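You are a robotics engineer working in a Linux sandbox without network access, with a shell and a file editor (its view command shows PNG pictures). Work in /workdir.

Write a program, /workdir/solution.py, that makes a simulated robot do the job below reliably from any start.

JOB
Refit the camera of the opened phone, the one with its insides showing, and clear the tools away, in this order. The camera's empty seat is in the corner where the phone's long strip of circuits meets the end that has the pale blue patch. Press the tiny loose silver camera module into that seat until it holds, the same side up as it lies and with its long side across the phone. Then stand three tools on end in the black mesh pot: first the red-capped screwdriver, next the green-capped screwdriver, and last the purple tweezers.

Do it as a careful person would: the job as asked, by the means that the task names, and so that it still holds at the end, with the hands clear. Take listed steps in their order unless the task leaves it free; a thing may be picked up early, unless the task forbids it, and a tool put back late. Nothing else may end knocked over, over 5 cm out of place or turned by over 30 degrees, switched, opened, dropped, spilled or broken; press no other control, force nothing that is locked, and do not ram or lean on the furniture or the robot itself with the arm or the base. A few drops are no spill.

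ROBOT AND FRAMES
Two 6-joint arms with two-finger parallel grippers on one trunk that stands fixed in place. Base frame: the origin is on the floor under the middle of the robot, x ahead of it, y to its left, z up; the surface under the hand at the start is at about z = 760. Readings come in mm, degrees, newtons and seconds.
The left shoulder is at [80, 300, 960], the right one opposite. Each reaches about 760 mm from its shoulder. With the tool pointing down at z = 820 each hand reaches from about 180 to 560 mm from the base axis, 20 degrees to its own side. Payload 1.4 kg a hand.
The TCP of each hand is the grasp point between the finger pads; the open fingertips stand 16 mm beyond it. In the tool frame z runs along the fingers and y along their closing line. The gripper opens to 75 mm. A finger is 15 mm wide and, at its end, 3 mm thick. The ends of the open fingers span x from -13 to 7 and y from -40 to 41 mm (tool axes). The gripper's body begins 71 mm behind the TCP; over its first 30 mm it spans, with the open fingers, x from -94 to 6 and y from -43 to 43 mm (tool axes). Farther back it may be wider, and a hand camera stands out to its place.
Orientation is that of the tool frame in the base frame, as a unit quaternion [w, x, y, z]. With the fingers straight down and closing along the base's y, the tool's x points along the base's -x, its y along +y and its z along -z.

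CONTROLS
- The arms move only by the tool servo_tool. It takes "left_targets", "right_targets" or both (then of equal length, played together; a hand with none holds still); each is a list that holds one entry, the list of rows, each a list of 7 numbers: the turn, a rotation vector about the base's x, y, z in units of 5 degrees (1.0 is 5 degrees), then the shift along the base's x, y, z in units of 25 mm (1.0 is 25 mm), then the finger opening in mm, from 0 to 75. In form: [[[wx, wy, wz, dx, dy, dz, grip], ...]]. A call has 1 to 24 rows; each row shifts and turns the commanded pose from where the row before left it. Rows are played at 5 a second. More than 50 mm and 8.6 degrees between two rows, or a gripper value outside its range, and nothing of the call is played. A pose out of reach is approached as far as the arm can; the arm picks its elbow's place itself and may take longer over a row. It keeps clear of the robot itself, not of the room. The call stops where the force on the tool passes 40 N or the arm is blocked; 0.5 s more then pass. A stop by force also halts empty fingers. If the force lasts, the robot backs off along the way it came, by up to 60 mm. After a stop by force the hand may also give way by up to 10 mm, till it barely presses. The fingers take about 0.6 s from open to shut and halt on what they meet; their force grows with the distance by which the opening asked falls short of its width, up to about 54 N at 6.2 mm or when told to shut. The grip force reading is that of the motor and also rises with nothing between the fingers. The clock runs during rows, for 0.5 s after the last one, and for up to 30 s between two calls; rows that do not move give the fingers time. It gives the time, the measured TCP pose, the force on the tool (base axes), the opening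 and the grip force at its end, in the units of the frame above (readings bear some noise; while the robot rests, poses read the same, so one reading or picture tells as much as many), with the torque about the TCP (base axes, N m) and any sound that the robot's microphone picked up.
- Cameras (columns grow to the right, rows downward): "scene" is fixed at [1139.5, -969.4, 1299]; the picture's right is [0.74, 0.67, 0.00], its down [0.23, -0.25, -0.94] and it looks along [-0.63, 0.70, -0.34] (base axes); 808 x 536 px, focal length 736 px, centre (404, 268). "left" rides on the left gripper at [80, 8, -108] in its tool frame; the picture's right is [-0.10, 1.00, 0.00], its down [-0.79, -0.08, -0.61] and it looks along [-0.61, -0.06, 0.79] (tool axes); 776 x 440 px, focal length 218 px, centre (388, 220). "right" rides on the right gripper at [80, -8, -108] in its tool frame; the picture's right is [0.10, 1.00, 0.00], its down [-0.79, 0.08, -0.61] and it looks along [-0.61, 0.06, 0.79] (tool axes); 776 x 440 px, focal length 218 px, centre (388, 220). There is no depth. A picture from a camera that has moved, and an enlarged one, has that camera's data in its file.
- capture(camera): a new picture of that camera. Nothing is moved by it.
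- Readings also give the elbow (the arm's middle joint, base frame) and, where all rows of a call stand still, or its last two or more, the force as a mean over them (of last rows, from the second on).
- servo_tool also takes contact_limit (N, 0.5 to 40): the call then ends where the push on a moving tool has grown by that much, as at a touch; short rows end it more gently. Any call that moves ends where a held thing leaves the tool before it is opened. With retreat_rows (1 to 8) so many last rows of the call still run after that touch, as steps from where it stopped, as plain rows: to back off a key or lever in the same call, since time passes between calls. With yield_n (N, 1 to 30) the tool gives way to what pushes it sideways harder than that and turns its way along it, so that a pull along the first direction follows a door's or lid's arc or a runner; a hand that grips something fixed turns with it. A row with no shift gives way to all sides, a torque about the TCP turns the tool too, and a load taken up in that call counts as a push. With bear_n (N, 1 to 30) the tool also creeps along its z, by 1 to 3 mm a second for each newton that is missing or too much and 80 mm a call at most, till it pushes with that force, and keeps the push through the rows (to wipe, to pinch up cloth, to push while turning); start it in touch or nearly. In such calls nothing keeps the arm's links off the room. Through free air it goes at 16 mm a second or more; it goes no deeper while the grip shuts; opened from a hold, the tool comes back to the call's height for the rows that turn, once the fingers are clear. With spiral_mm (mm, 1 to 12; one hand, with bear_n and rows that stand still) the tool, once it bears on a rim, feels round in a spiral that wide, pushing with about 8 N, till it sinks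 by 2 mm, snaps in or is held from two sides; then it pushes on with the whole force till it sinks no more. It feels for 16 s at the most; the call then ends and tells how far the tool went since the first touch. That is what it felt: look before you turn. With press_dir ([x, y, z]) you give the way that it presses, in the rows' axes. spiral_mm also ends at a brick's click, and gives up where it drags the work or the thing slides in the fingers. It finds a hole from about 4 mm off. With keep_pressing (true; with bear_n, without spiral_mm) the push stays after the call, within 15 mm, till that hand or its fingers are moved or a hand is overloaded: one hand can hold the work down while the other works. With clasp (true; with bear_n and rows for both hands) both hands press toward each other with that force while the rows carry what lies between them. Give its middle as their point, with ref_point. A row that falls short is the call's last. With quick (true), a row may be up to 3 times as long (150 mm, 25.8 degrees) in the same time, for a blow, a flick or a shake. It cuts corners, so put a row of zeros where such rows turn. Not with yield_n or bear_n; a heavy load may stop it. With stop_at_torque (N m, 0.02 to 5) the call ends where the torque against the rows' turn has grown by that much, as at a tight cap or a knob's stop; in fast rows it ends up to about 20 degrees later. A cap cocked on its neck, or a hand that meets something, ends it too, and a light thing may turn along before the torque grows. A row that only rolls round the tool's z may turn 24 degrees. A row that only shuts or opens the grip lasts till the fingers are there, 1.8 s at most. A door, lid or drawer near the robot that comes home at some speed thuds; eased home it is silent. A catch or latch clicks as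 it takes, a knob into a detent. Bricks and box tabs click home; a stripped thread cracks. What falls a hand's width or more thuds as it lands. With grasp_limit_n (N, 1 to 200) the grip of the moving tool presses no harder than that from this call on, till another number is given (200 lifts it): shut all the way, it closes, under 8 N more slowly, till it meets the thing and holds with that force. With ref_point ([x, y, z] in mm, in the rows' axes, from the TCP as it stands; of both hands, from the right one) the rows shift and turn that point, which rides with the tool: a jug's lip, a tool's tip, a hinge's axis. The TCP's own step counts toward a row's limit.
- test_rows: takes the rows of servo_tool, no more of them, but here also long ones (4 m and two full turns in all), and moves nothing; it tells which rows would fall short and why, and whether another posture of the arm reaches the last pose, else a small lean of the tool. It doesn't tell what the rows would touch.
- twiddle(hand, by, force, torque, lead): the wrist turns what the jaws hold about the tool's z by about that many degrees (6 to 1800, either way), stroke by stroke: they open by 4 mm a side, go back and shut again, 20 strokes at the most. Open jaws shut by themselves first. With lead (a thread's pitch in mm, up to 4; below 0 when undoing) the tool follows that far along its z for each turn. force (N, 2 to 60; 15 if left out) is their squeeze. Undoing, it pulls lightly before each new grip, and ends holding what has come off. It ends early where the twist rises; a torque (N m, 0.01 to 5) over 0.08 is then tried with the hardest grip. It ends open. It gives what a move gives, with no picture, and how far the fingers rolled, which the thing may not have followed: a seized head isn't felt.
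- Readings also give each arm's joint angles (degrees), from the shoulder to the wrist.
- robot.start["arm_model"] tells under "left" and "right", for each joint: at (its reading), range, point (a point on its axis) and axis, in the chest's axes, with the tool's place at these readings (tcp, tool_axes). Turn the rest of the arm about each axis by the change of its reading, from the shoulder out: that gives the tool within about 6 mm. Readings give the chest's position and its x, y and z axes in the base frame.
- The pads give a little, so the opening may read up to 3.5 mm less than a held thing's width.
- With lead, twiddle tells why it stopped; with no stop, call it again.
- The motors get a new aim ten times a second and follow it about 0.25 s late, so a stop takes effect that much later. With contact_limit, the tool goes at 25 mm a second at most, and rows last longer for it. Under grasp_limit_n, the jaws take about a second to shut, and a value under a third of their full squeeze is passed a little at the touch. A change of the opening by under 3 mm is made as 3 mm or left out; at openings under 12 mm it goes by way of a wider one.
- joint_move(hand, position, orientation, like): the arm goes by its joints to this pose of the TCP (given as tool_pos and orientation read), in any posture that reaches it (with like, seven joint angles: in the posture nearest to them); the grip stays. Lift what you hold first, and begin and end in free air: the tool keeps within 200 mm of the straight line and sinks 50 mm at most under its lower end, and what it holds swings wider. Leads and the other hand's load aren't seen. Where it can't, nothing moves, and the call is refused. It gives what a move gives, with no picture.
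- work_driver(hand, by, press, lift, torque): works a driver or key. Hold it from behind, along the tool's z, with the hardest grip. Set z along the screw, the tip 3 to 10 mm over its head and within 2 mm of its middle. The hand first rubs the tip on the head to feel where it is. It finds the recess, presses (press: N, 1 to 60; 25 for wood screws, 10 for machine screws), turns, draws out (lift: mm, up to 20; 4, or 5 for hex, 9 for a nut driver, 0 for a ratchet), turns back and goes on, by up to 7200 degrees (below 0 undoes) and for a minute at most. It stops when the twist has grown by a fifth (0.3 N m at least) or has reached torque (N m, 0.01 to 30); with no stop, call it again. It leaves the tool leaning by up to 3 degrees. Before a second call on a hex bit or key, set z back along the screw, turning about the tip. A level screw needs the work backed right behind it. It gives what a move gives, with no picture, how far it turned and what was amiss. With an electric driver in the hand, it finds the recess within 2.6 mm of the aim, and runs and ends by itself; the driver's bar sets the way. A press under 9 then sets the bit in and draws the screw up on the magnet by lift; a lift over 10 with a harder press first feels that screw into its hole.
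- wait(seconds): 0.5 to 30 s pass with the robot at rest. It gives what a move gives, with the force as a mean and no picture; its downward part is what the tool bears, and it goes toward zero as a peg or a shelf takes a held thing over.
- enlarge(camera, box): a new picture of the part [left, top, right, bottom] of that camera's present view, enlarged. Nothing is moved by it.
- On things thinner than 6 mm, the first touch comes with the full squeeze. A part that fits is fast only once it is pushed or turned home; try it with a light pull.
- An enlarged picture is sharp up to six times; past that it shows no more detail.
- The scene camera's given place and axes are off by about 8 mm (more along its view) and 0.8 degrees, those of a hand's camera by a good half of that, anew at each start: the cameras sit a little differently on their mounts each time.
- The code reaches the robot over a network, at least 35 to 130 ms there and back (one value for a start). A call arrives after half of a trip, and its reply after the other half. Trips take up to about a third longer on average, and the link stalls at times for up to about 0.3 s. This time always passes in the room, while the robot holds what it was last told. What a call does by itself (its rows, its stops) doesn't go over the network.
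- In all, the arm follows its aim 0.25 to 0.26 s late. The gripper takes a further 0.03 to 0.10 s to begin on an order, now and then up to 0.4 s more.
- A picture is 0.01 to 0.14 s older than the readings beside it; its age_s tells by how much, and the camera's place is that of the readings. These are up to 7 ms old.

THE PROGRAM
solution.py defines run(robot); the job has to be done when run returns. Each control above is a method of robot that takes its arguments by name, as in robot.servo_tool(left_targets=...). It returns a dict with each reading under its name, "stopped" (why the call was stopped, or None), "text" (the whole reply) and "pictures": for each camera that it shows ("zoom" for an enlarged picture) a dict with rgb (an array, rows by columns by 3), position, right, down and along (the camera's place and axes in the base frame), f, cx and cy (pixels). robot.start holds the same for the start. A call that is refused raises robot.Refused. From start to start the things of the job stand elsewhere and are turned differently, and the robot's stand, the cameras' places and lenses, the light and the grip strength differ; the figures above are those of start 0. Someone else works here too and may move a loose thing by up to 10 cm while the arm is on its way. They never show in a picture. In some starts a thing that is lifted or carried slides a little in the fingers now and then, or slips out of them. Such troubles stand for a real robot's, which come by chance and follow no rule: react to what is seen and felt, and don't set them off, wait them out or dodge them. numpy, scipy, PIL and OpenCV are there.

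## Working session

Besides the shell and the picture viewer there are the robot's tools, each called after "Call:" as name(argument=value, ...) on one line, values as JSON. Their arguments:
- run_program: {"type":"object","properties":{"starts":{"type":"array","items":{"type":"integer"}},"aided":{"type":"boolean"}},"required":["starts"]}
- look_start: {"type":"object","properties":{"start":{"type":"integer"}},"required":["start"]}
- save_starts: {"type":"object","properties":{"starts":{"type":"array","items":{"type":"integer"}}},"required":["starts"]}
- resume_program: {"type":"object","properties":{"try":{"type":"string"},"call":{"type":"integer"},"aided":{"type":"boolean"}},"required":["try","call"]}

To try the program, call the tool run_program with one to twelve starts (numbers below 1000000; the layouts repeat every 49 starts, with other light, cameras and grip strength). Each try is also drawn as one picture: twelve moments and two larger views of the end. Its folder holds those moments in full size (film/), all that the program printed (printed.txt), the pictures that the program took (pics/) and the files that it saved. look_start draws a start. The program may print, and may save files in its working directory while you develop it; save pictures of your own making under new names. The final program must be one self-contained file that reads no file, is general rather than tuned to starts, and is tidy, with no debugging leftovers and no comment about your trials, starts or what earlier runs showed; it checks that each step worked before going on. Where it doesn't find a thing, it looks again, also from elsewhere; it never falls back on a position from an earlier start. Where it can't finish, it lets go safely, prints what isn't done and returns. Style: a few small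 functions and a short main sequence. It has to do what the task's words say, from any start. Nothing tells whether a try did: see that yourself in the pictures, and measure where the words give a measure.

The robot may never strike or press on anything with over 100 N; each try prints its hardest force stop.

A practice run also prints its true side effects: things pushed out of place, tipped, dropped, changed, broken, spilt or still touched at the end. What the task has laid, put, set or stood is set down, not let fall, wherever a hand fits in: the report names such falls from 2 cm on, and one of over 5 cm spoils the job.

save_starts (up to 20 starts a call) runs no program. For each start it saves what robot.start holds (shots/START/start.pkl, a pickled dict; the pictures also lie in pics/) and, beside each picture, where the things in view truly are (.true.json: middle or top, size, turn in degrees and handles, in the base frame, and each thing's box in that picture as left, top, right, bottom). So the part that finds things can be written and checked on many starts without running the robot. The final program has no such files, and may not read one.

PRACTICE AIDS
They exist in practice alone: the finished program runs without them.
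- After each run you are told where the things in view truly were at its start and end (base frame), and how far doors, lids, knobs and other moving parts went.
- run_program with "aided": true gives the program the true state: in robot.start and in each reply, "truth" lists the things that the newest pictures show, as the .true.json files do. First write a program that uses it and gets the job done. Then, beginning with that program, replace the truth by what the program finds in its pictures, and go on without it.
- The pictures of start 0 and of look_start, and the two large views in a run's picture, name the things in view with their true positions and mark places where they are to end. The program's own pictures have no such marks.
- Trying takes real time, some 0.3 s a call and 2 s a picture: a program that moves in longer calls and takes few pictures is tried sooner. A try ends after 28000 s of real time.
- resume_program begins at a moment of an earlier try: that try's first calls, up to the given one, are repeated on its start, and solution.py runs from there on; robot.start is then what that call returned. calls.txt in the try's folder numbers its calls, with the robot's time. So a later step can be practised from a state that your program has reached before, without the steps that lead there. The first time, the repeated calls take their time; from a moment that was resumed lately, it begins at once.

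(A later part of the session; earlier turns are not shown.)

```bash
cd /workdir && wc -l src/*.py && cat build.sh
```

```text
  115 src/a_geometry.py
  218 src/b_arm.py
   83 src/c_calibrate.py
  132 src/d_find.py
   25 src/dev.py
  253 src/e_bench.py
  236 src/f_job.py
 1062 total
#!/bin/bash
# dev build: library parts + dev helpers + stdin
cd /workdir; cat src/[a-y]_*.py src/dev.py > lib.py; cat lib.py - > solution.py
```

```bash
cd /workdir && cat src/a_geometry.py src/b_arm.py src/c_calibrate.py
```

```text
"""Refit the phone's camera module, then stand three tools in the mesh pot (right arm only).

Poses are 4 x 4 matrices in the base frame (mm); angles are in degrees.
"""
from collections import namedtuple
from contextlib import suppress
from functools import cache, lru_cache
from itertools import product

import cv2
import numpy as np
from scipy.ndimage import maximum_filter
from scipy.optimize import least_squares, minimize
from scipy.spatial import ConvexHull
from scipy.spatial.transform import Rotation

TABLE = 760.0
MIDDLE = np.array([480.0, -250.0, TABLE])
UP = np.array([0.0, 0.0, 1.0])

# The arm: base of the first joint, link lengths, wrist centre to TCP, joint ranges.
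ARM_BASE = np.array([60.0, -300.0, 960.0])
SHOULDER, UPPER_ARM, FOREARM, WRIST, ELBOW_ZERO = 20.0, 264.0, 252.3, 74.0, 13.75
WRIST_TO_TCP = np.array([44.0, 0.0, 166.4])
JOINT_RANGE = np.array([[-148, -88, 20, -88, 2, -118], [173, 118, 175, 88, 178, 118]])


class Failed(Exception):
    """A step did not work."""


class Unseen(Failed):
    """A picture does not show what it should."""


class Stopped(Failed):
    """The robot ended a move early."""


# ---------------------------------------------------------------- geometry

def turn(axes, angles):
    return Rotation.from_euler(axes, angles, degrees=True).as_matrix()


def pose(position, rotation=np.eye(3)):
    matrix = np.eye(4)
    matrix[:3, :3], matrix[:3, 3] = rotation, position
    return matrix


def apply(matrix, points):
    return np.asarray(points, float) @ matrix[:3, :3].T + matrix[:3, 3]


def shifted(matrix, by):
    return pose(by) @ matrix


def pointing(yaw=0.0, pitch=0.0, lean=0.0):
    """Fingers down, then pitched forward (away from the camera), leant sideways and turned by yaw."""
    return turn("ZXY", [yaw, lean, 180 - pitch])


def yaw_of(matrix):
    return np.degrees(np.arctan2(matrix[1, 0], matrix[0, 0]))


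def bearing_of(place):
    """The direction in which the arm reaches out to the place."""
    return np.degrees(np.arctan2(place[1, 3] - ARM_BASE[1], place[0, 3] - ARM_BASE[0]))


def joints_of(tool):
    """Joint angles for a pose of the TCP; where the arm is too short, the elbow's is out of range."""
    x, _, z = tool[:3, :3].T
    wrist = apply(tool, -WRIST_TO_TCP) - ARM_BASE
    swing = np.arctan2(wrist[1], wrist[0])
    out, side = np.array([np.cos(swing), np.sin(swing), 0]), np.array([-np.sin(swing), np.cos(swing), 0])
    pitch = np.arctan2(z @ out, -z[2])
    reach = wrist @ out - SHOULDER - WRIST * np.sin(pitch)
    height = wrist[2] + WRIST * np.cos(pitch)
    cos_bend = (reach ** 2 + height ** 2 - UPPER_ARM ** 2 - FOREARM ** 2) / (2 * UPPER_ARM * FOREARM)
    bend = np.arccos(np.clip(cos_bend, -1, 1))
    lift = np.pi / 2 - np.arctan2(height, reach) - np.arctan2(FOREARM * np.sin(bend), UPPER_ARM + FOREARM * np.cos(bend))
    elbow = bend + np.radians(ELBOW_ZERO)
    back = -out * np.cos(pitch) - UP * np.sin(pitch)
    roll = np.arctan2(np.cross(back, x) @ z, back @ x)
    return np.degrees([swing, lift, elbow, np.pi - lift - elbow - pitch, np.arccos(np.clip(z @ side, -1, 1)), roll])


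def pose_of(joints):
    swing, lift, elbow, flex, side, roll = joints
    pitch = 180 - lift - elbow - flex
    wrist = (turn("y", lift) @ UP * UPPER_ARM + turn("y", lift + elbow - ELBOW_ZERO) @ UP * FOREARM
             - turn("y", -pitch) @ UP * WRIST + [SHOULDER, 0, 0])
    rotation = turn("ZY", [swing, 180 - pitch]) @ turn("XZ", [side - 90, roll])
    return pose(ARM_BASE + turn("z", swing) @ wrist + rotation @ WRIST_TO_TCP, rotation)


def reachable(tool, margin=2.0):
    joints = joints_of(tool)
    return bool(np.all(joints > JOINT_RANGE[0] + margin) and np.all(joints < JOINT_RANGE[1] - margin))


def way(start, goal, step=25.0):
    """Poses up to the goal: the TCP on a straight line, the wrist turning by the way its joints allow."""
    first, last, shift = joints_of(start), joints_of(goal), goal[:3, 3] - start[:3, 3]
    count = int(max(np.linalg.norm(shift) / step, np.abs(last - first).sum() / 7)) + 1
    shares = np.arange(1, count + 1) / count
    by_joints = [pose_of(first + share * (last - first)) for share in shares]
    straight = [pose(start[:3, 3] + share * shift, on_way[:3, :3]) for share, on_way in zip(shares, by_joints)]
    return straight if all(reachable(on_way, 0.5) for on_way in straight) else by_joints


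# ---------------------------------------------------------------- the arm and its camera

CAMERA_MOUNT = pose([79.8, -7.7, -107.8], turn("ZYX", [84.4, 0.0, -37.7]))
JOINT_PLAY = np.array([0.16, 0.03, 0.01, 0.01, 0.05, 0.035])
# Spread of the errors that calibrate() finds: five joint zeros, camera shift, camera turn, wrist sag.
ERROR_SPREAD = np.array([1.0, 1.0, 2.0, 2.0, 2.5, 3.5, 3.5, 3.5, 0.4, 0.4, 0.4, 0.1])


@cache
def hand_parts(opening):
    """Corners of the hand's convex parts in the tool frame: fingers, finger roots, body, motor, camera."""
    def prism(outline, side):
        return [(x, side * (opening / 2 + y), z) for x, z, thick in outline for y in (0, thick)]

    def box(xs, ys, zs):
        return [(x, y, z) for x in xs for y in ys for z in zs]

    blade = [(6, 16, 3), (-8, 16, 3), (-13, 4, 6), (-52, -40, 18), (-52, -66, 26), (8, -66, 26), (7, 0, 8)]
    root = [(-52, -40, 18), (-92, -52, 26), (-92, -66, 26), (-52, -66, 26)]
    camera = [turn("y", angle) @ [21, y, 0] + [80, -8, -112] for angle in range(0, 360, 45) for y in (-16, 16)]
    return [np.array(part, float) for part in (
        prism(blade, 1), prism(blade, -1), prism(root, 1), prism(root, -1), box((-94, 6), (-45, 45), (-90, -66)),
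        box((-90, -12), (-32, 32), (-200, -90)), camera)]


class View:
    """A picture of the hand's camera, with the joint angles at which it was taken."""

    def __init__(self, arm, picture):
        self.arm, self.rgb, self.joints, self.opening = arm, picture["rgb"], arm.joints + arm.play, arm.opening
        self.lens = np.array([[picture["f"], 0, picture["cx"] - 0.5], [0, picture["f"], picture["cy"] - 0.5], [0, 0, 1]])

    def camera(self):
        return self.arm.tool_at(self.joints) @ self.arm.mount()

    def pixels(self, points):
        seen = apply(np.linalg.inv(self.camera()), points) @ self.lens.T
        return seen[..., :2] / np.maximum(seen[..., 2:], 1e-3)

    def parts_in_view(self):
        return [apply(self.arm.tool_at(self.joints), np.maximum(part, -140)) for part in hand_parts(self.opening)[:-1]]

    @lru_cache(32)
    def clear_of_robot(self, margin):
        mask = np.full(self.rgb.shape[:2], 255, np.uint8)
        for part in self.parts_in_view():
            cv2.fillConvexPoly(mask, cv2.convexHull(self.pixels(part).clip(-1e4, 1e4).astype(np.int32)), 0)
        return cv2.erode(mask, np.ones((3, 3)), iterations=max(1, round(margin * self.lens[0, 0] / 130)))

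    def sample(self, grid, margin=2.0):
        """The colours seen at a grid of points; nan where the robot hides them or they are out of view."""
        where = self.pixels(grid).astype(np.float32)
        colours = cv2.remap(self.rgb, where, None, cv2.INTER_LINEAR).astype(np.float32)
        colours[cv2.remap(self.clear_of_robot(margin), where, None, cv2.INTER_NEAREST) == 0] = np.nan
        return colours


class SceneView(View):
    """A new picture of the fixed camera."""

    def __init__(self, arm):
        self.picture = arm.robot.capture(camera="scene")["pictures"]["scene"]
        super().__init__(arm, self.picture)

    def camera(self):
        return pose(self.picture["position"], np.transpose([self.picture[axis] for axis in ("right", "down", "along")]))

    def parts_in_view(self):
        tool, (swing, lift) = self.arm.tool_at(self.joints), self.joints[:2]
        elbow = ARM_BASE + turn("ZY", [swing, lift]) @ UP * UPPER_ARM
        wrist = apply(tool, -WRIST_TO_TCP - [[0, 0, WRIST], [0, 0, 0]])
        return [[ARM_BASE, elbow], [elbow, *wrist], *(apply(tool, part) for part in hand_parts(self.opening))]


class Arm:
    """The right arm, moved and read in true poses rather than in the motors' readings."""

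    def __init__(self, robot):
        self.robot, self.errors, self.stand = robot, np.zeros(len(ERROR_SPREAD)), np.eye(4)
        self.joints, self.play, self.grip, self.heard, self.stopped_at = None, np.zeros(6), 75.0, "", None
        self.note(robot.start)

    def note(self, reply):
        w, x, y, z = reply["right_orientation"]
        self.reading = pose(reply["right_tool_pos"], Rotation.from_quat([x, y, z, w]).as_matrix())
        joints = joints_of(self.reading)
        if self.joints is not None:
            self.play = np.clip(self.play - (joints - self.joints), -JOINT_PLAY, JOINT_PLAY)
        self.joints, self.opening = joints, reply["right_gripper_width"]
        self.clock, self.reply = reply["clock"], reply  #D
        self.heard += " ".join(line for line in reply["text"].splitlines() if line.startswith("heard"))

    def joint_errors(self, joints):
        """What the joints' zeros and the arm's weight add to the angles that the motors read."""
        _, lift, elbow, flex, side, _ = np.radians(joints)
        pitch = np.pi - lift - elbow - flex
        hand = np.sin(pitch) * (1.0 + 0.55 * np.sin(side))
        forearm = hand + 5.8 * np.sin(lift + elbow - np.radians(ELBOW_ZERO))
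        sag = np.array([0, 0.04 * (forearm + 9.2 * np.sin(lift)), 0.02 * forearm,
                        0.33 * hand + 0.1 * np.tanh(30 * hand), 0.6 * np.cos(pitch) * np.cos(side), 0])
        return np.r_[0, self.errors[:5]] + sag * (1 + self.errors[11])

    def tool_at(self, joints):
        return self.stand @ pose_of(joints + self.joint_errors(joints))

    def tool(self):
        return self.tool_at(self.joints + self.play)

    def mount(self):
        return CAMERA_MOUNT @ pose(self.errors[5:8], turn("xyz", self.errors[8:11]))

    def reading_for(self, tool):
        joints = joints_of(np.linalg.inv(self.stand) @ tool)
        return pose_of(joints - self.joint_errors(joints))

    def reaches(self, tool, margin=3.0):
        return reachable(np.linalg.inv(self.stand) @ tool, 0.0) and reachable(self.reading_for(tool), margin)

    def holding(self):
        return self.grip == 0 and self.opening > 1.5

    def play_rows(self, steps, **options):
        """Play steps of (turn in degrees, shift in mm)."""
        rows = [[*(step[:3] / 5), *(step[3:] / 25), self.grip] for step in np.array(steps, float)]
        for first in range(0, len(rows), 24):
            reply = self.robot.servo_tool(right_targets=[np.array(rows[first:first + 24]).tolist()], **options)
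            self.note(reply)
            if reply["stopped"]:
                self.note(self.robot.wait(seconds=1.0))
                self.stopped_at = self.tool()
                raise Stopped(reply["stopped"])

    def follow(self, readings, **options):
        """Play a path, with a new call wherever the first joint turns back, so as to keep track of its play."""
        path = [self.reading, *readings]
        steps = [np.r_[Rotation.from_matrix(b[:3, :3] @ a[:3, :3].T).as_rotvec(degrees=True), b[:3, 3] - a[:3, 3]]
                 for a, b in zip(path, readings)]
        leftward = np.diff([joints_of(reading)[0] for reading in path]) > 0
        for leg in np.split(np.array(steps), np.flatnonzero(np.diff(leftward)) + 1):
            self.play_rows(leg, **options)

    def move(self, *tools, step=25.0, **options):
        """Go through the poses without a stop."""
        if not all(self.reaches(tool, 0.5) for tool in tools):
            raise Failed("a pose is out of reach")
        stops = [self.reading, *map(self.reading_for, tools)]
        self.follow([on_way for start, goal in zip(stops, stops[1:]) for on_way in way(start, goal, step)], **options)

    def settle(self, tool, within, tries=12, **options):
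        """Come to rest at a pose despite the joints' friction."""
        for attempt in range(tries):
            now = self.tool()
            miss = tool[:3, 3] - now[:3, 3]
            askew = Rotation.from_matrix(tool[:3, :3] @ now[:3, :3].T).magnitude() > np.radians(1.5 + within / 4)
            log("   settle", within, attempt, miss, askew) if within < 2 else 0  #D
            if not askew and np.linalg.norm(miss * [1, 1, 0.4]) < within * (1 + attempt / 12):
                return
            if askew or np.linalg.norm(miss) > 6:
                self.move(tool, step=25.0 if within > 5 else 12.0, **options)
            else:
                self.nudge(miss)

    def nudge(self, by):
        """A small shift by the three big joints alone, since the wrist's joints move in jerks."""
        rates = [(pose_of(self.joints + 0.1 * unit) - self.reading)[:3, 3] / 0.1 for unit in np.eye(6)[:3]]
        self.follow([pose_of(self.joints + np.r_[np.linalg.solve(np.transpose(rates), by), 0, 0, 0])])

    def touch(self, tool):
        """Come down on a surface at about the height of the pose, in steps so as not to drift aside; returns the miss."""
        self.settle(shifted(tool, 9 * UP), 1.5, 5)
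        for _ in range(5):
            miss = (tool - self.tool())[:3, 3]
            log("   step", -miss, self.reply["right_wrist_force"])  #D
            if miss[2] > -2.5:
                break
            self.nudge([*miss[:2], -2.5])
        self.bear(3)
        log("touch", (self.tool() - tool)[:3, 3])  #D
        return (self.tool() - tool)[:3, 3]

    def bear(self, force, rows=6, wipe=(0, 0)):
        """Creep down until the fingertips push with this force, and wipe by that much a row."""
        self.play_rows([[0, 0, 0, *wipe, 0]] * rows, bear_n=force, press_dir=[0, 0, -1])
        log("   bear", force, "tip", apply(self.tool(), [0, 0, 16]), "w", self.opening, self.reply["right_wrist_force"], odd(self.reply))  #D

    def set_grip(self, opening, **options):
        if opening != self.grip:
            self.grip = float(opening)
            self.play_rows(np.zeros((3, 6)), **options)

    def look(self, at=None, zoom=1.0):
        """A picture from the hand's camera once the arm rests, enlarged about the point `at` if that is given."""
        for _ in range(6):
            before = self.joints
            self.note(self.robot.wait(seconds=0.5))
            log("   still moving", self.joints - before) if np.abs(self.joints - before).max() >= 0.2 else 0  #D
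            if np.abs(self.joints - before).max() < 0.2:
                break
        if at is None:
            return View(self, self.robot.capture(camera="right")["pictures"]["right"])
        whole = View(self, self.robot.start["pictures"]["right"])
        size = np.array(whole.rgb.shape[1::-1])
        corner = np.clip(whole.pixels(at) - size / zoom / 2, 0, size - size / zoom - 0.01)
        reply = self.robot.enlarge(camera="right", box=[*corner.tolist(), *(corner + size / zoom).tolist()])
        return View(self, reply["pictures"]["zoom"])


def level_grid(centre, half, step, yaw=0.0):
    """Points of a level rectangle about centre; rows run along its x, columns along its y."""
    xs, ys = (step * np.arange(-round(h / step), round(h / step) + 1) for h in np.broadcast_to(half, 2))
    return apply(pose(centre, turn("z", yaw)), np.stack(np.meshgrid(xs, ys, [0.0], indexing="ij"), -1)[:, :, 0])


@cache
def bench_grid(height, step=1.0):
    return level_grid(MIDDLE + height * UP, [280, 300], step)


# ---------------------------------------------------------------- calibration

# x, y, z, yaw, pitch, lean: views of the whole bench from well above the pot, with every joint turned both ways.
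SURVEY = [(340, -330, 900, 0, -10, -15), (330, -170, 900, 0, 0, 15), (390, -120, 900, 80, 0, 0),
          (470, -150, 930, 20, 15, -20), (570, -150, 950, 15, 30, 0), (540, -230, 930, -60, 10, 20),
          (420, -230, 900, -80, 0, 0), (420, -260, 900, 0, 35, 0), (570, -330, 950, -10, 25, 15),
          (480, -390, 910, -60, 10, 0), (490, -300, 900, 70, 10, -10), (450, -250, 890, 0, 0, 0)]


def features(view):
    """SIFT features of the view seen from above: places on the bench, descriptors and rays in the camera."""
    grid = bench_grid(4.0)
    image = view.sample(grid, margin=12).mean(2)
    usable = cv2.erode(np.isfinite(image).astype(np.uint8), np.ones((9, 9)))
    sift = cv2.SIFT_create(1200, contrastThreshold=0.02, enable_precise_upscale=True)
    keys, descriptors = sift.detectAndCompute(np.nan_to_num(image).astype(np.uint8), usable)
    places = grid[0, 0] + np.array([(key.pt[1], key.pt[0], 0) for key in keys]).reshape(-1, 3)
    return places[:, :2], descriptors, apply(np.linalg.inv(view.camera()), places)


def matched_rays(views):
    """Pairs of views that show the same spot, and the two rays to it."""
    found, pairs, rays = [features(view) for view in views], [], []
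    for i, j in zip(*np.triu_indices(len(views), 1)):
        if min(len(found[i][0]), len(found[j][0])) < 15:
            continue
        nearest = cv2.BFMatcher().knnMatch(found[i][1], found[j][1], k=2)
        good = np.array([(a.queryIdx, a.trainIdx) for a, b in nearest if a.distance < 0.75 * b.distance])
        if len(good) < 12:
            continue
        good = good[cv2.findHomography(found[i][0][good[:, 0]], found[j][0][good[:, 1]], cv2.RANSAC, 2.5)[1][:, 0] > 0]
        if len(good) >= 12:
            pairs += [(i, j)] * len(good)
            rays += [(found[i][2][a], found[j][2][b]) for a, b in good]
    if len(pairs) < 200:
        raise Failed("the camera shows too little of the bench")
    return np.array(pairs), np.array(rays) / np.linalg.norm(rays, axis=2, keepdims=True)


def cross_rays(views, pairs, rays):
    """Where the paired rays come closest, and by how many pixels they miss each other."""
    cameras = np.array([view.camera() for view in views])[pairs]
    a, b = np.einsum("nkij,nkj->kni", cameras[..., :3, :3], rays)
    base, normal = cameras[:, 1, :3, 3] - cameras[:, 0, :3, 3], np.cross(a, b)
    along = (np.cross(base, b) * normal).sum(1) / (normal ** 2).sum(1)
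    miss = (normal * base).sum(1) / np.linalg.norm(np.c_[np.cross(a, base), np.cross(b, base)], axis=1)
    return cameras[:, 0, :3, 3] + a * along[:, None], miss * views[0].lens[0, 0]


def levelling(spots):
    """The small tilt and lift of the arm's stand that put the spots, mostly on flat things, onto the bench."""
    def stand(x):
        return pose(ARM_BASE + x[2] * UP, turn("xy", x[:2])) @ pose(-ARM_BASE)

    x = np.zeros(3)
    for loss in ("soft_l1", "cauchy"):
        x = least_squares(lambda x: apply(stand(x), spots)[:, 2] - TABLE - 2.7, x, loss=loss, f_scale=2.0).x
    return stand(x)


def calibrate(arm, views):
    """Find the errors of the joints and the camera's mount that make all views agree."""
    pairs, rays = matched_rays(views)

    def residuals(errors):
        arm.errors = errors
        return np.r_[cross_rays(views, pairs, rays)[1], errors / ERROR_SPREAD]

    for tolerance in (4.0, 0.3):
        arm.errors = least_squares(residuals, arm.errors.copy(), loss="cauchy", f_scale=tolerance).x
    spots, miss = cross_rays(views, pairs, rays)
    arm.stand = levelling(spots[np.abs(miss) < 0.5]) @ arm.stand


def survey(arm):
    arm.set_grip(0)
    views = []
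    for x, y, z, *angles in SURVEY:
        arm.move(pose([x, y, z], pointing(*angles)))
        views.append(arm.look())
    return views
```

```bash
cd /workdir && cat src/d_find.py
```

```text
# ---------------------------------------------------------------- finding things

MAT, STEEL, BOARD, FLOOR, PURPLE = (75, 85, 105), (185, 187, 190), (52, 52, 50), (140, 146, 152), (185, 110, 220)


def tint(*weights):
    """A cue that mixes red, green and blue on a scale where the light's strength and colour only add a constant."""
    return lambda image, step: cv2.GaussianBlur(np.float32(np.log(image + 12.0) @ weights), (3, 3), 0.7)


lightness, redness, greenness, warmth = tint(0.33, 0.33, 0.33), tint(1, -1, 0), tint(-0.5, 1, -0.5), tint(0.5, 0.5, -1)


def outlines(image, step):
    """A cue for edges and thin lines, be they light or dark."""
    return cv2.GaussianBlur(np.sqrt(np.hypot(*np.gradient(lightness(image, step)))), None, 1.5 / step)


class Thing:
    """A thing as seen from above: the height of its face, the box that is compared, its cues and painted patches.

    A patch is (x from, x to, y from, y to, corner radius, colour); a tool's working end points along its +x.
    The relief tells by such rectangles how high the thing stands in the fingers' way.
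    """

    def __init__(self, name, height, half, cues, patches, yaws=360, least=0.6):
        self.name, self.height, self.half, self.cues, self.patches = name, height, half, cues, patches
        self.step, self.least = min(2.7, np.sqrt(np.prod(half)) / 13), least
        self.yaws = np.arange(0, yaws, 100 * self.step / max(half))
        self.relief = [(-half[0] - 3, half[0] + 3, -half[1] - 2, half[1] + 2, 1)]

    def drawn(self, step):
        spots = level_grid([0, 0, 0], self.half, step)[..., :2]
        image = np.zeros(spots.shape[:2] + (3,)) + MAT
        for x0, x1, y0, y1, radius, colour in self.patches:
            beyond = np.abs(spots - [(x0 + x1) / 2, (y0 + y1) / 2]) - [(x1 - x0) / 2 - radius, (y1 - y0) / 2 - radius]
            distance = np.linalg.norm(np.maximum(beyond, 0), axis=2) + np.minimum(beyond.max(2), 0) - radius
            image += np.clip(0.5 - distance / (1.5 * step), 0, 1)[..., None] * (colour - image)
        return image


def screwdriver(name, cap, cue):
    return Thing(name, 7, (68, 12), (lightness, cue), [
        (37, 63, -1.2, 1.2, 0, (110, 110, 110)), (10, 38, -3.8, 3.8, 0, STEEL), (-54, 22, -4.7, 4.7, 0, STEEL),
        (-63, -52, -9.7, 9.7, 4, cap)])


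PHONE = Thing("phone", 3, (82, 42), (lightness, outlines), [
    (-77.5, 77.5, -37, 37, 9, STEEL), (-75.5, 75.5, -35, 35, 7, FLOOR), (-60.5, 48, 13.5, 34, 0, BOARD),
    (48.5, 74.5, -33, 34, 3, BOARD), (-75.5, -53.5, -32, 6, 1, BOARD), (-73.6, -61.3, 10.2, 27.8, 0, BOARD),
    (-25.5, -2, 15, 33, 0, STEEL), (2.5, 14.5, 26, 33, 0, FLOOR), (-38.5, -18.5, -14, 7, 4, (155, 170, 195)),
    (-71.5, -62.5, -13, -1, 0, STEEL), (-60.5, -57, -29, -10, 0, FLOOR), (53.5, 67.5, 13, 25, 0, (165, 140, 105)),
    (50.5, 58.5, -7, 4, 0, FLOOR), (67.5, 74.5, -4, 6, 0, FLOOR)], least=0.5)
PHONE.relief = [(-84, 84, -44, 44, 1), (-78, 78, -38, 38, 7), (-74, 74, -34, 34, 1.5), (-59, 74, 13, 34, 4.5),
                (48, 74, -34, 34, 4.5), (-74, -53, -34, 8, 4.5)]
SEAT_IN_PHONE = pose([-67.5, 19, 0], turn("z", 90))
SEAT = Thing("seat", 1, (10.4, 7.2), (lightness,), [(-20, 20, -20, 20, 0, FLOOR), (-8.8, 8.8, -6.15, 6.15, 0, BOARD)], 180)
MODULE = Thing("camera module", 3, (12, 9), (lightness, warmth), [
    (-8, 8, -5, 5, 0.8, (140, 138, 135)), (-6.7, -1.3, -2.7, 2.7, 2.7, (30, 30, 32)), (1.3, 6.7, -2.7, 2.7, 2.7, (30, 30, 32))], 180, 0.56)
LENSES = Thing("camera module", 3, (7.6, 4.4), (lightness,), MODULE.patches, 180, 0.78)
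POT = Thing("pot", 6, (50, 50), (warmth,), [(-40, 40, -40, 40, 40, (45, 44, 41)), (-36, 36, -36, 36, 36, (60, 59, 55))], 1, 0.72)
RED = screwdriver("red-capped screwdriver", (175, 45, 55), redness)
GREEN = screwdriver("green-capped screwdriver", (110, 165, 70), greenness)
TWEEZERS = Thing("purple tweezers", 5, (68, 12), (outlines, greenness), [
    (0, 42, -5.5, -3, 0, BOARD), (0, 42, 3, 5.5, 0, BOARD), (40, 60, -3, 3, 0, BOARD), (-64, -50, -3.3, 3.3, 3.3, PURPLE),
    (-57, -40, -5.3, 5.3, 5, PURPLE), (-47, 0, -7.3, 7.3, 7, PURPLE), (-10, 7, -6.2, 6.2, 2, PURPLE)])


def mosaic(views, grid):
    """The median of the colours that the views show at a grid of points."""
    samples = np.sort([view.sample(grid) for view in views], axis=0)
    count = np.isfinite(samples).sum(0, keepdims=True)
    return (np.take_along_axis(samples, (count - 1) // 2, 0) + np.take_along_axis(samples, count // 2, 0))[0] / 2


def likeness(image, template):
    seen = np.isfinite(image)
    return max(0.0, np.corrcoef(image[seen], template[seen])[0, 1]) if seen.mean() > 0.3 else 0.0


def search(views, thing, centre, reach, yaws):
    """The pose within reach of centre, at one of the yaws, at which the views look most like the thing."""
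    step = thing.step
    grid = level_grid(centre, reach + max(thing.half), step)
    seen, drawn = mosaic(views, grid), thing.drawn(step)
    seen = np.where(np.isfinite(seen), seen, np.nanmedian(seen, axis=(0, 1)))
    pairs = [(cue(seen, step), cue(drawn, step)) for cue in thing.cues]
    middle, best = (len(seen) - 1) / 2, (-1.0, pose(centre))
    for yaw in yaws:
        spin = cv2.getRotationMatrix2D((middle, middle), -yaw, 1)
        scores = [cv2.matchTemplate(cv2.warpAffine(image, spin, image.shape, borderMode=cv2.BORDER_REPLICATE), template,
                                    cv2.TM_CCOEFF_NORMED).clip(0) for image, template in pairs]
        _, score, _, corner = cv2.minMaxLoc(np.prod(scores, axis=0))
        if score > best[0]:
            offset = step * (np.array(corner[::-1]) + (np.array(drawn.shape[:2]) - 1) / 2 - middle)
            best = score, pose(grid.mean((0, 1)), turn("z", yaw)) @ pose([*offset, 0])
    return best[1]


def refine(views, thing, guess):
    """The pose near guess that fits the views best, and how well it does (1 at most)."""
    step = max(thing.half) / 80
    templates, flat = [cue(thing.drawn(step), step) for cue in thing.cues], level_grid([0, 0, 0], thing.half, step)

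    def moved(x):
        return guess @ pose([x[0], x[1], 0], turn("z", np.degrees(x[2] / max(thing.half))))

    def misfit(x):
        seen = mosaic(views, apply(moved(x), flat))
        return -np.prod([likeness(cue(seen, step), template) for cue, template in zip(thing.cues, templates)]) ** (1 / len(templates))

    best = minimize(misfit, np.zeros(3), method="Nelder-Mead",
                    options=dict(initial_simplex=2 * step * np.r_[np.zeros((1, 3)), np.eye(3)], xatol=step / 10, fatol=1e-3))
    return moved(best.x), -best.fun


def locate(views, thing, centre=None, reach=250.0):
    """The thing's pose and its score, at any yaw and anywhere on the bench unless a centre is given."""
    centre = MIDDLE + thing.height * UP if centre is None else centre
    return refine(views, thing, search(views, thing, centre, reach, thing.yaws))


def confirm(view, thing, expected, least, reach=9.0):
    """The exact pose of a thing that has to be seen about where it is expected."""
    place, score = refine([view], thing, search([view], thing, expected[:3, 3], reach, [yaw_of(expected)]))
    log("confirm", thing.name, fmt(np.linalg.inv(expected) @ place), score)  #D
    dump([view], "confirm")  #D
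    if score < least or np.linalg.norm((place - expected)[:3, 3]) > 1.5 * reach:
        raise Unseen(f"the {thing.name} is not where it should be")
    return place
```

```bash
cd /workdir && cat src/e_bench.py
```

```text
# ---------------------------------------------------------------- the bench and the room on it

POT_FLOOR, POT_RIM, WALL, CLUTTER = 767.0, 858.0, 35.0, 22.0
POT_WALL = np.array([[*turn("z", angle)[:2, 0] * 39, z]
                     for angle in range(0, 360, 8) for z in np.linspace(POT_FLOOR, POT_RIM, 12)])
OVERVIEW = [(350, -370, 935, -10, 0), (350, -160, 935, 20, 0), (430, -260, 935, 0, 10),
            (530, -370, 945, -10, 25), (530, -170, 945, 15, 25)]
# What the log of red, green and blue must exceed the mat's by, in each of two mixes, to count as a tool's colour.
COLOURS = {RED: [(1.7, -1.7, 0), (1.4, 0, -1.4)], GREEN: [(-9, 9, 0), (0, 2.5, -2.5)], TWEEZERS: [(3.5, -3.5, 0), (0, -4.5, 4.5)]}


@cache
def hand_faces(opening):
    return [ConvexHull(part).equations for part in hand_parts(opening)]


def gap(tool, opening, points):
    """The least distance between the hand and the points."""
    near = apply(np.linalg.inv(tool), points)
    return min((near @ faces[:, :3].T + faces[:, 3]).max(1).min() for faces in hand_faces(opening))


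def clutter_in(views):
    """A map of the bench in 2 mm cells: 0 where the mat is bare, else 1."""
    seen = mosaic(views, bench_grid(2.0, 2.0))
    light, red, warm = (cue - np.nanmedian(cue[40:-40, 50:-50]) for cue in (lightness(seen, 2), redness(seen, 2), warmth(seen, 2)))
    edges = cv2.morphologyEx(np.nan_to_num(light), cv2.MORPH_GRADIENT, np.ones((3, 3))) > 0.25
    return cv2.medianBlur(np.uint8(~((np.hypot(red, warm) < 0.11) & (light < 0.55)) | edges), 5)


def tools_in(views, pot):
    """The tools whose colour all views show at one spot about the pot's rim, each with that spot."""
    spots = np.array([level_grid([*pot[:2, 3], z], 54, 2.0) for z in range(848, 892, 2)])
    seen = np.log(np.array([[view.sample(layer) for layer in spots] for view in views]) + 12.0)
    seen -= np.nanmedian(np.log(mosaic(views, bench_grid(2.0, 8.0)) + 12.0), axis=(0, 1))
    shown, found = np.isfinite(seen[..., 0]).sum(0), {}
    for thing, mixes in COLOURS.items():
        coloured = maximum_filter((seen @ np.transpose(mixes)).min(-1) > 1, (1, 3, 3, 3)).sum(0)
        there = spots[(coloured >= 2) & (coloured > 0.7 * shown)]
        log("   in pot", thing.name, len(there), there.mean(0) if len(there) else "")  #D
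        if len(there) > 50:
            found[thing] = np.median(there, axis=0)
    return found


class Bench:
    """What the latest pictures tell of the bench, and ways of the hand over it."""

    def __init__(self, arm):
        self.arm, self.views, self.heights, self.pot, self.standing = arm, [], None, None, {}
        self.pot_foot, self.level, self.hold, self.taken_at = None, POT_RIM + 15, None, None
        self.chance = np.random.default_rng(0)

    def look_over(self):
        """Take new pictures of the whole bench, each time from slightly different places."""
        self.views, scene = [], None
        for x, y, z, yaw, pitch in OVERVIEW[::self.chance.choice([1, -1])]:
            dx, dy, spin = self.chance.uniform(-20, 20, 3)
            self.travel(self.raised(pose([x + dx, y + dy, z], pointing(yaw + spin, pitch))))
            self.views.append(self.arm.look())
            scene = scene or SceneView(self.arm)
        dump(self.views, "over")  #D
        self.heights, self.pot = np.float32(CLUTTER * clutter_in(self.views)), self.find(POT)
        self.standing, self.pot_foot = tools_in(self.views, self.pot), self.foot_of_pot(scene, 8.0)
        log("foot seen", np.isfinite(self.pot_foot).mean())  #D

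    def find(self, thing):
        place, score = locate(self.views, thing)
        log("find", thing.name, fmt(place), score)  #D
        if score < thing.least:
            raise Failed(f"the {thing.name} is not to be seen")
        return place

    def foot_of_pot(self, scene, margin):
        """The warmth of colour that the fixed camera shows where the pot was found."""
        dump([scene], "scene")  #D
        return cv2.GaussianBlur(warmth(scene.sample(level_grid(self.pot[:3, 3], 66, 2.0), margin), 2), (9, 9), 2)

    def pot_moved(self):
        """Whether the blue mat now shows where the pot stood."""
        bared = (self.pot_foot - self.foot_of_pot(SceneView(self.arm), 0.0) > 0.1).sum()
        log("pot bared", bared)  #D
        return bared > 350

    def check_pot(self):
        if self.pot_moved():
            raise Failed("the pot has been moved")

    def mark(self, thing, place):
        """Put the relief of a thing that was found on the map of heights."""
        x, y, _ = np.moveaxis(apply(np.linalg.inv(place), bench_grid(2.0, 2.0)), -1, 0)
        unmarked = self.heights % CLUTTER == 0
        for x0, x1, y0, y1, height in thing.relief:
            self.heights[unmarked & (x0 < x) & (x < x1) & (y0 < y) & (y < y1)] = height

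    def height_at(self, points, within=0):
        """How high things may stand over the mat at these points, or within that distance of them."""
        heights = cv2.dilate(self.heights, cv2.getStructuringElement(cv2.MORPH_ELLIPSE, (within + 1, within + 1)))
        cells = np.round((points[..., :2] - bench_grid(2.0, 2.0)[0, 0, :2]) / 2).astype(int).clip(0, np.array(heights.shape) - 1)
        return heights[cells[..., 0], cells[..., 1]]

    def room(self, tool, opening):
        """How far the hand stays from the pot, the wall and the low things on the bench; negative out of reach."""
        if not self.arm.reaches(tool, 8.0):
            return -99.0
        bulk = apply(tool, np.vstack(hand_parts(opening)[2:]))
        return min(gap(tool, opening, POT_WALL + [*self.pot[:2, 3], 0]), bulk[:, 2].min() - TABLE - 16, WALL - bulk[:, 1].max())

    def load(self):
        """Points of the held thing's underside, in the tool frame."""
        thing = self.hold.thing
        return apply(np.linalg.inv(self.hold.tool), level_grid(-thing.height * UP, np.subtract(thing.half, 4), 8.0)).reshape(-1, 3)

    def raised(self, tool, level=None):
        """The pose lifted until the hand and its load are over that level, and drawn in as far as the arm needs."""
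        points = np.vstack(hand_parts(0) + ([self.load()] if self.arm.holding() else []))
        tool = shifted(tool, UP * max(0.0, (level or self.level) - apply(tool, points)[:, 2].min()))
        drawn_in = (shifted(tool, turn("z", bearing_of(tool))[:, 0] * by) for by in sorted(range(-120, 120, 5), key=abs))
        return next((drawn for drawn in drawn_in if self.arm.reaches(drawn)), tool)

    def travel(self, goal):
        """Up, across and down, high over all things."""
        for stop in (self.raised(self.arm.tool()), self.raised(goal), goal):
            self.arm.settle(stop, 7.0, 3)

    def routes(self, start, goal):
        """Curved ways between two poses; first those that are short and lead most over bare mat."""
        share = np.linspace(0, 1, 25)[:, None]
        bends = self.chance.normal(0, 1, (2, 1500, 1, 3)) * np.linspace(0, 110, 1500)[:, None, None] * [1, 1, 0]
        curves = (1 - share) * (start[:3, 3] + 3 * share * (1 - share) * bends[0]) + share * (goal[:3, 3] + 3 * share * (1 - share) * bends[1])
        costs = (np.linalg.norm(np.diff(curves, axis=1), axis=2) * (1 + 3 * np.sqrt(self.height_at(curves[:, 1:], 10)))).sum(1)
        spin, by_joints = yaw_of(goal @ np.linalg.inv(start)), (joints_of(goal) - joints_of(start)) @ [1, 0, 0, 0, 0, -1]
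        spin += 360 * round((by_joints - spin) / 360)
        for curve in curves[np.argsort(costs)[np.unique(np.geomspace(1, 700, 30).astype(int)) - 1]]:
            for turned in np.clip([1.3 * share, 3 * share, 3 * share - 2], 0, 1)[..., 0]:
                yield [pose(spot, turn("z", (part - 1) * spin) @ goal[:3, :3]) for spot, part in zip(curve, turned)]

    def is_free(self, route):
        """Whether the hand and its load clear the pot and all else along the route."""
        load = self.load()
        swept = np.array([apply(tool, load) for tool in route])
        return ((swept[..., 2] > TABLE + self.height_at(swept, 10) + 3).all()
                and np.linalg.norm(swept[..., :2] - self.pot[:2, 3], axis=-1).min() > 44
                and all(self.room(tool, round(self.arm.opening)) > 5 for tool in route[::2] + route[1::2]))

    def carry(self, goal):
        """Bring the load over the goal as close to the bench as the things on it allow, so that it can't fall far."""
        for level in TABLE + np.array([15, 28, 45, 70]):
            up, over = self.raised(self.arm.tool(), level), self.raised(goal, level)
            route = self.is_free([up, over]) and next(filter(self.is_free, self.routes(up, over)), None)
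            if route:
                log("carry", level, fmt(goal), "via", route[8][:2, 3], route[16][:2, 3])  #D
                self.arm.settle(up, 1.5, 4)
                return self.arm.move(*route[2::2])
        log("carry high")  #D
        self.travel(self.raised(goal))


# ---------------------------------------------------------------- planning

# A way to take a thing from above: the pose of the tool in the thing's frame, with the fingertips on the bench.
Grip = namedtuple("Grip", "thing tool along pitch width opening cost")
# From a grip to where the camera sees that spot in front of the fingertips: from above, and from close beside it.
STAND_OFF, BESIDE = pose([-4, 0, -30]), pose([-12, 0, -4])


def grips_of(thing, flat=True):
    """All ways to take the thing; a module that doesn't lie flat on the mat is also taken off its middle."""
    if thing is MODULE:
        holds = [(along, spin, 16 if spin % 180 else 10) for along in ((0,) if flat else (0, -6, 6)) for spin in (0, 90, 180, 270)]
    else:
        holds = [(along, spin, 15 if thing is TWEEZERS else 9.5) for along in (-30, -5, 22) for spin in (0, 180)]
    pitches = (-20, -10) * (thing is MODULE) + (0, 10, 20, 30, 36, 42)
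    grips = []
    for (along, spin, width), pitch in product(holds, pitches):
        low_corner, lift = min(6, pitch / 5), 1.0 if pitch else 0.0
        tool = pose(turn("z", spin % 180) @ [along, 0, lift - thing.height], pointing(spin, pitch)) @ pose([-low_corner, 0, -16])
        cost = abs(pitch) / 4 + (0 if flat else abs(along) / 2 + (16 - width))
        grips.append(Grip(thing, tool, along, pitch, width, round(width + (12 if flat else 8)), cost))
    return grips


def hand_cost(bench, place, grip, way_in=STAND_OFF):
    """How awkward it is to hold the thing at that place; infinite where the hand can't be."""
    tool = place @ grip.tool
    room = bench.room(tool, grip.opening)
    if room < 6 or bench.room(tool @ way_in, grip.opening) < 7:
        return np.inf
    to_tools = min([gap(tool, grip.opening, [top]) for top in bench.standing.values()], default=99.0)
    return max(0.0, 20 - room) + max(0.0, 20 - to_tools) + max(0.0, tool[1, 3] - 100 * tool[1, 0] + 20) / 10


def grip_cost(bench, place, grip):
    """The cost of taking the thing there, which grows where the fingers may land on something higher than it lies on."""
    fingers = [(x, side * (grip.opening / 2 + y), 16) for x in range(-12, 8, 3) for y in (0, 3, 6) for side in (-1, 1)]
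    ledges = bench.height_at(apply(place @ grip.tool, fingers)) - (place[2, 3] - TABLE - grip.thing.height)
    return hand_cost(bench, place, grip) + grip.cost + 40 * np.clip(ledges / 2 - 0.5, 0, 1).mean()


def cheapest(bench, choices):
    """The choice of (cost, ...) that costs least, with a little chance in it so that a second try differs."""
    possible = [choice for choice in choices if np.isfinite(choice[0])]
    return min(possible, key=lambda choice: choice[0] + bench.chance.uniform(0, 2), default=None)


def bare_spots(bench, thing, place):
    """(cost, pose) in which the thing could lie clear of all else: first those near it and far from the mat's edge."""
    around = level_grid([0, 0, 0], (thing.half[0] + 25, 45), 5.0).reshape(-1, 3)
    under = (np.abs(around[:, :2]) < (thing.half[0] + 8, 18)).all(1)
    edge = bench_grid(2.0, 2.0)[np.argmax((bench.heights[:, 70:-70] > 0).mean(1) < 0.6), 0, 0]
    spots = [pose([x, y, TABLE + thing.height], turn("z", yaw) @ place[:3, :3])
             for x, y, yaw in product(range(280, 621, 15), range(-420, -79, 15), range(0, 360, 20))]
    costs = [np.linalg.norm(spot[:3] - place[:3], axis=0) @ [1, 0, 0, 0.05] + max(0.0, edge + 110 - spot[0, 3]) / 5 for spot in spots]
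    for index in np.argsort(costs):
        heights = bench.height_at(apply(spots[index], around))
        if heights[under].max() <= 1:
            yield costs[index] + 40 * heights.clip(0, 1).mean(), spots[index]


def plan_laying(bench, place, first, onward):
    """One of the first (cost, grip), and a bare spot near the place from which an onward grip can take the thing."""
    thing, choices = onward[0].thing, []
    for far, spot in bare_spots(bench, thing, place):
        later = far + min(hand_cost(bench, spot, grip) + grip.cost for grip in onward)
        if np.isfinite(later):
            choice = cheapest(bench, [(cost + hand_cost(bench, spot, grip) + later, grip, spot) for cost, grip in first])
            choices += [choice] if choice else []
        if len(choices) == 60:
            break
    if not choices:
        raise Failed(f"the hand has no room to move the {thing.name}")
    return cheapest(bench, choices)[1:]


def plan(bench, thing, place, goals, flat):
    """A grip and one of the goals (cost, pose), and True; or, where the hand has to change its grip on the way,
    a grip and a spot to lay the thing on, and False."""
    way_in, most_pitch = (BESIDE, 10) if thing is MODULE else (STAND_OFF, 20)
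    ends = [cheapest(bench, [(cost + hand_cost(bench, goal, grip, way_in), grip, goal) for cost, goal in goals])
            for grip in grips_of(thing) if grip.pitch <= most_pitch]
    ends = sorted((end for end in ends if end), key=lambda end: end[0] + end[1].cost)
    if not ends:
        raise Failed(f"the hand can't bring the {thing.name} to its place")
    direct = cheapest(bench, [(cost + grip_cost(bench, place, grip), grip, goal) for cost, grip, goal in ends])
    if direct and flat:
        return *direct[1:], True
    first = [(cost + bench.chance.uniform(0, 2 if flat else 8), grip) for grip in grips_of(thing, flat)
             if np.isfinite(cost := grip_cost(bench, place, grip))]
    first.sort(key=lambda choice: choice[0])
    log("plan", thing.name, "first", [(round(c), g.along, g.width) for c, g in first[:8]])  #D
    return *plan_laying(bench, place, first[:30], [grip for _, grip, _ in ends[:4]]), False
```

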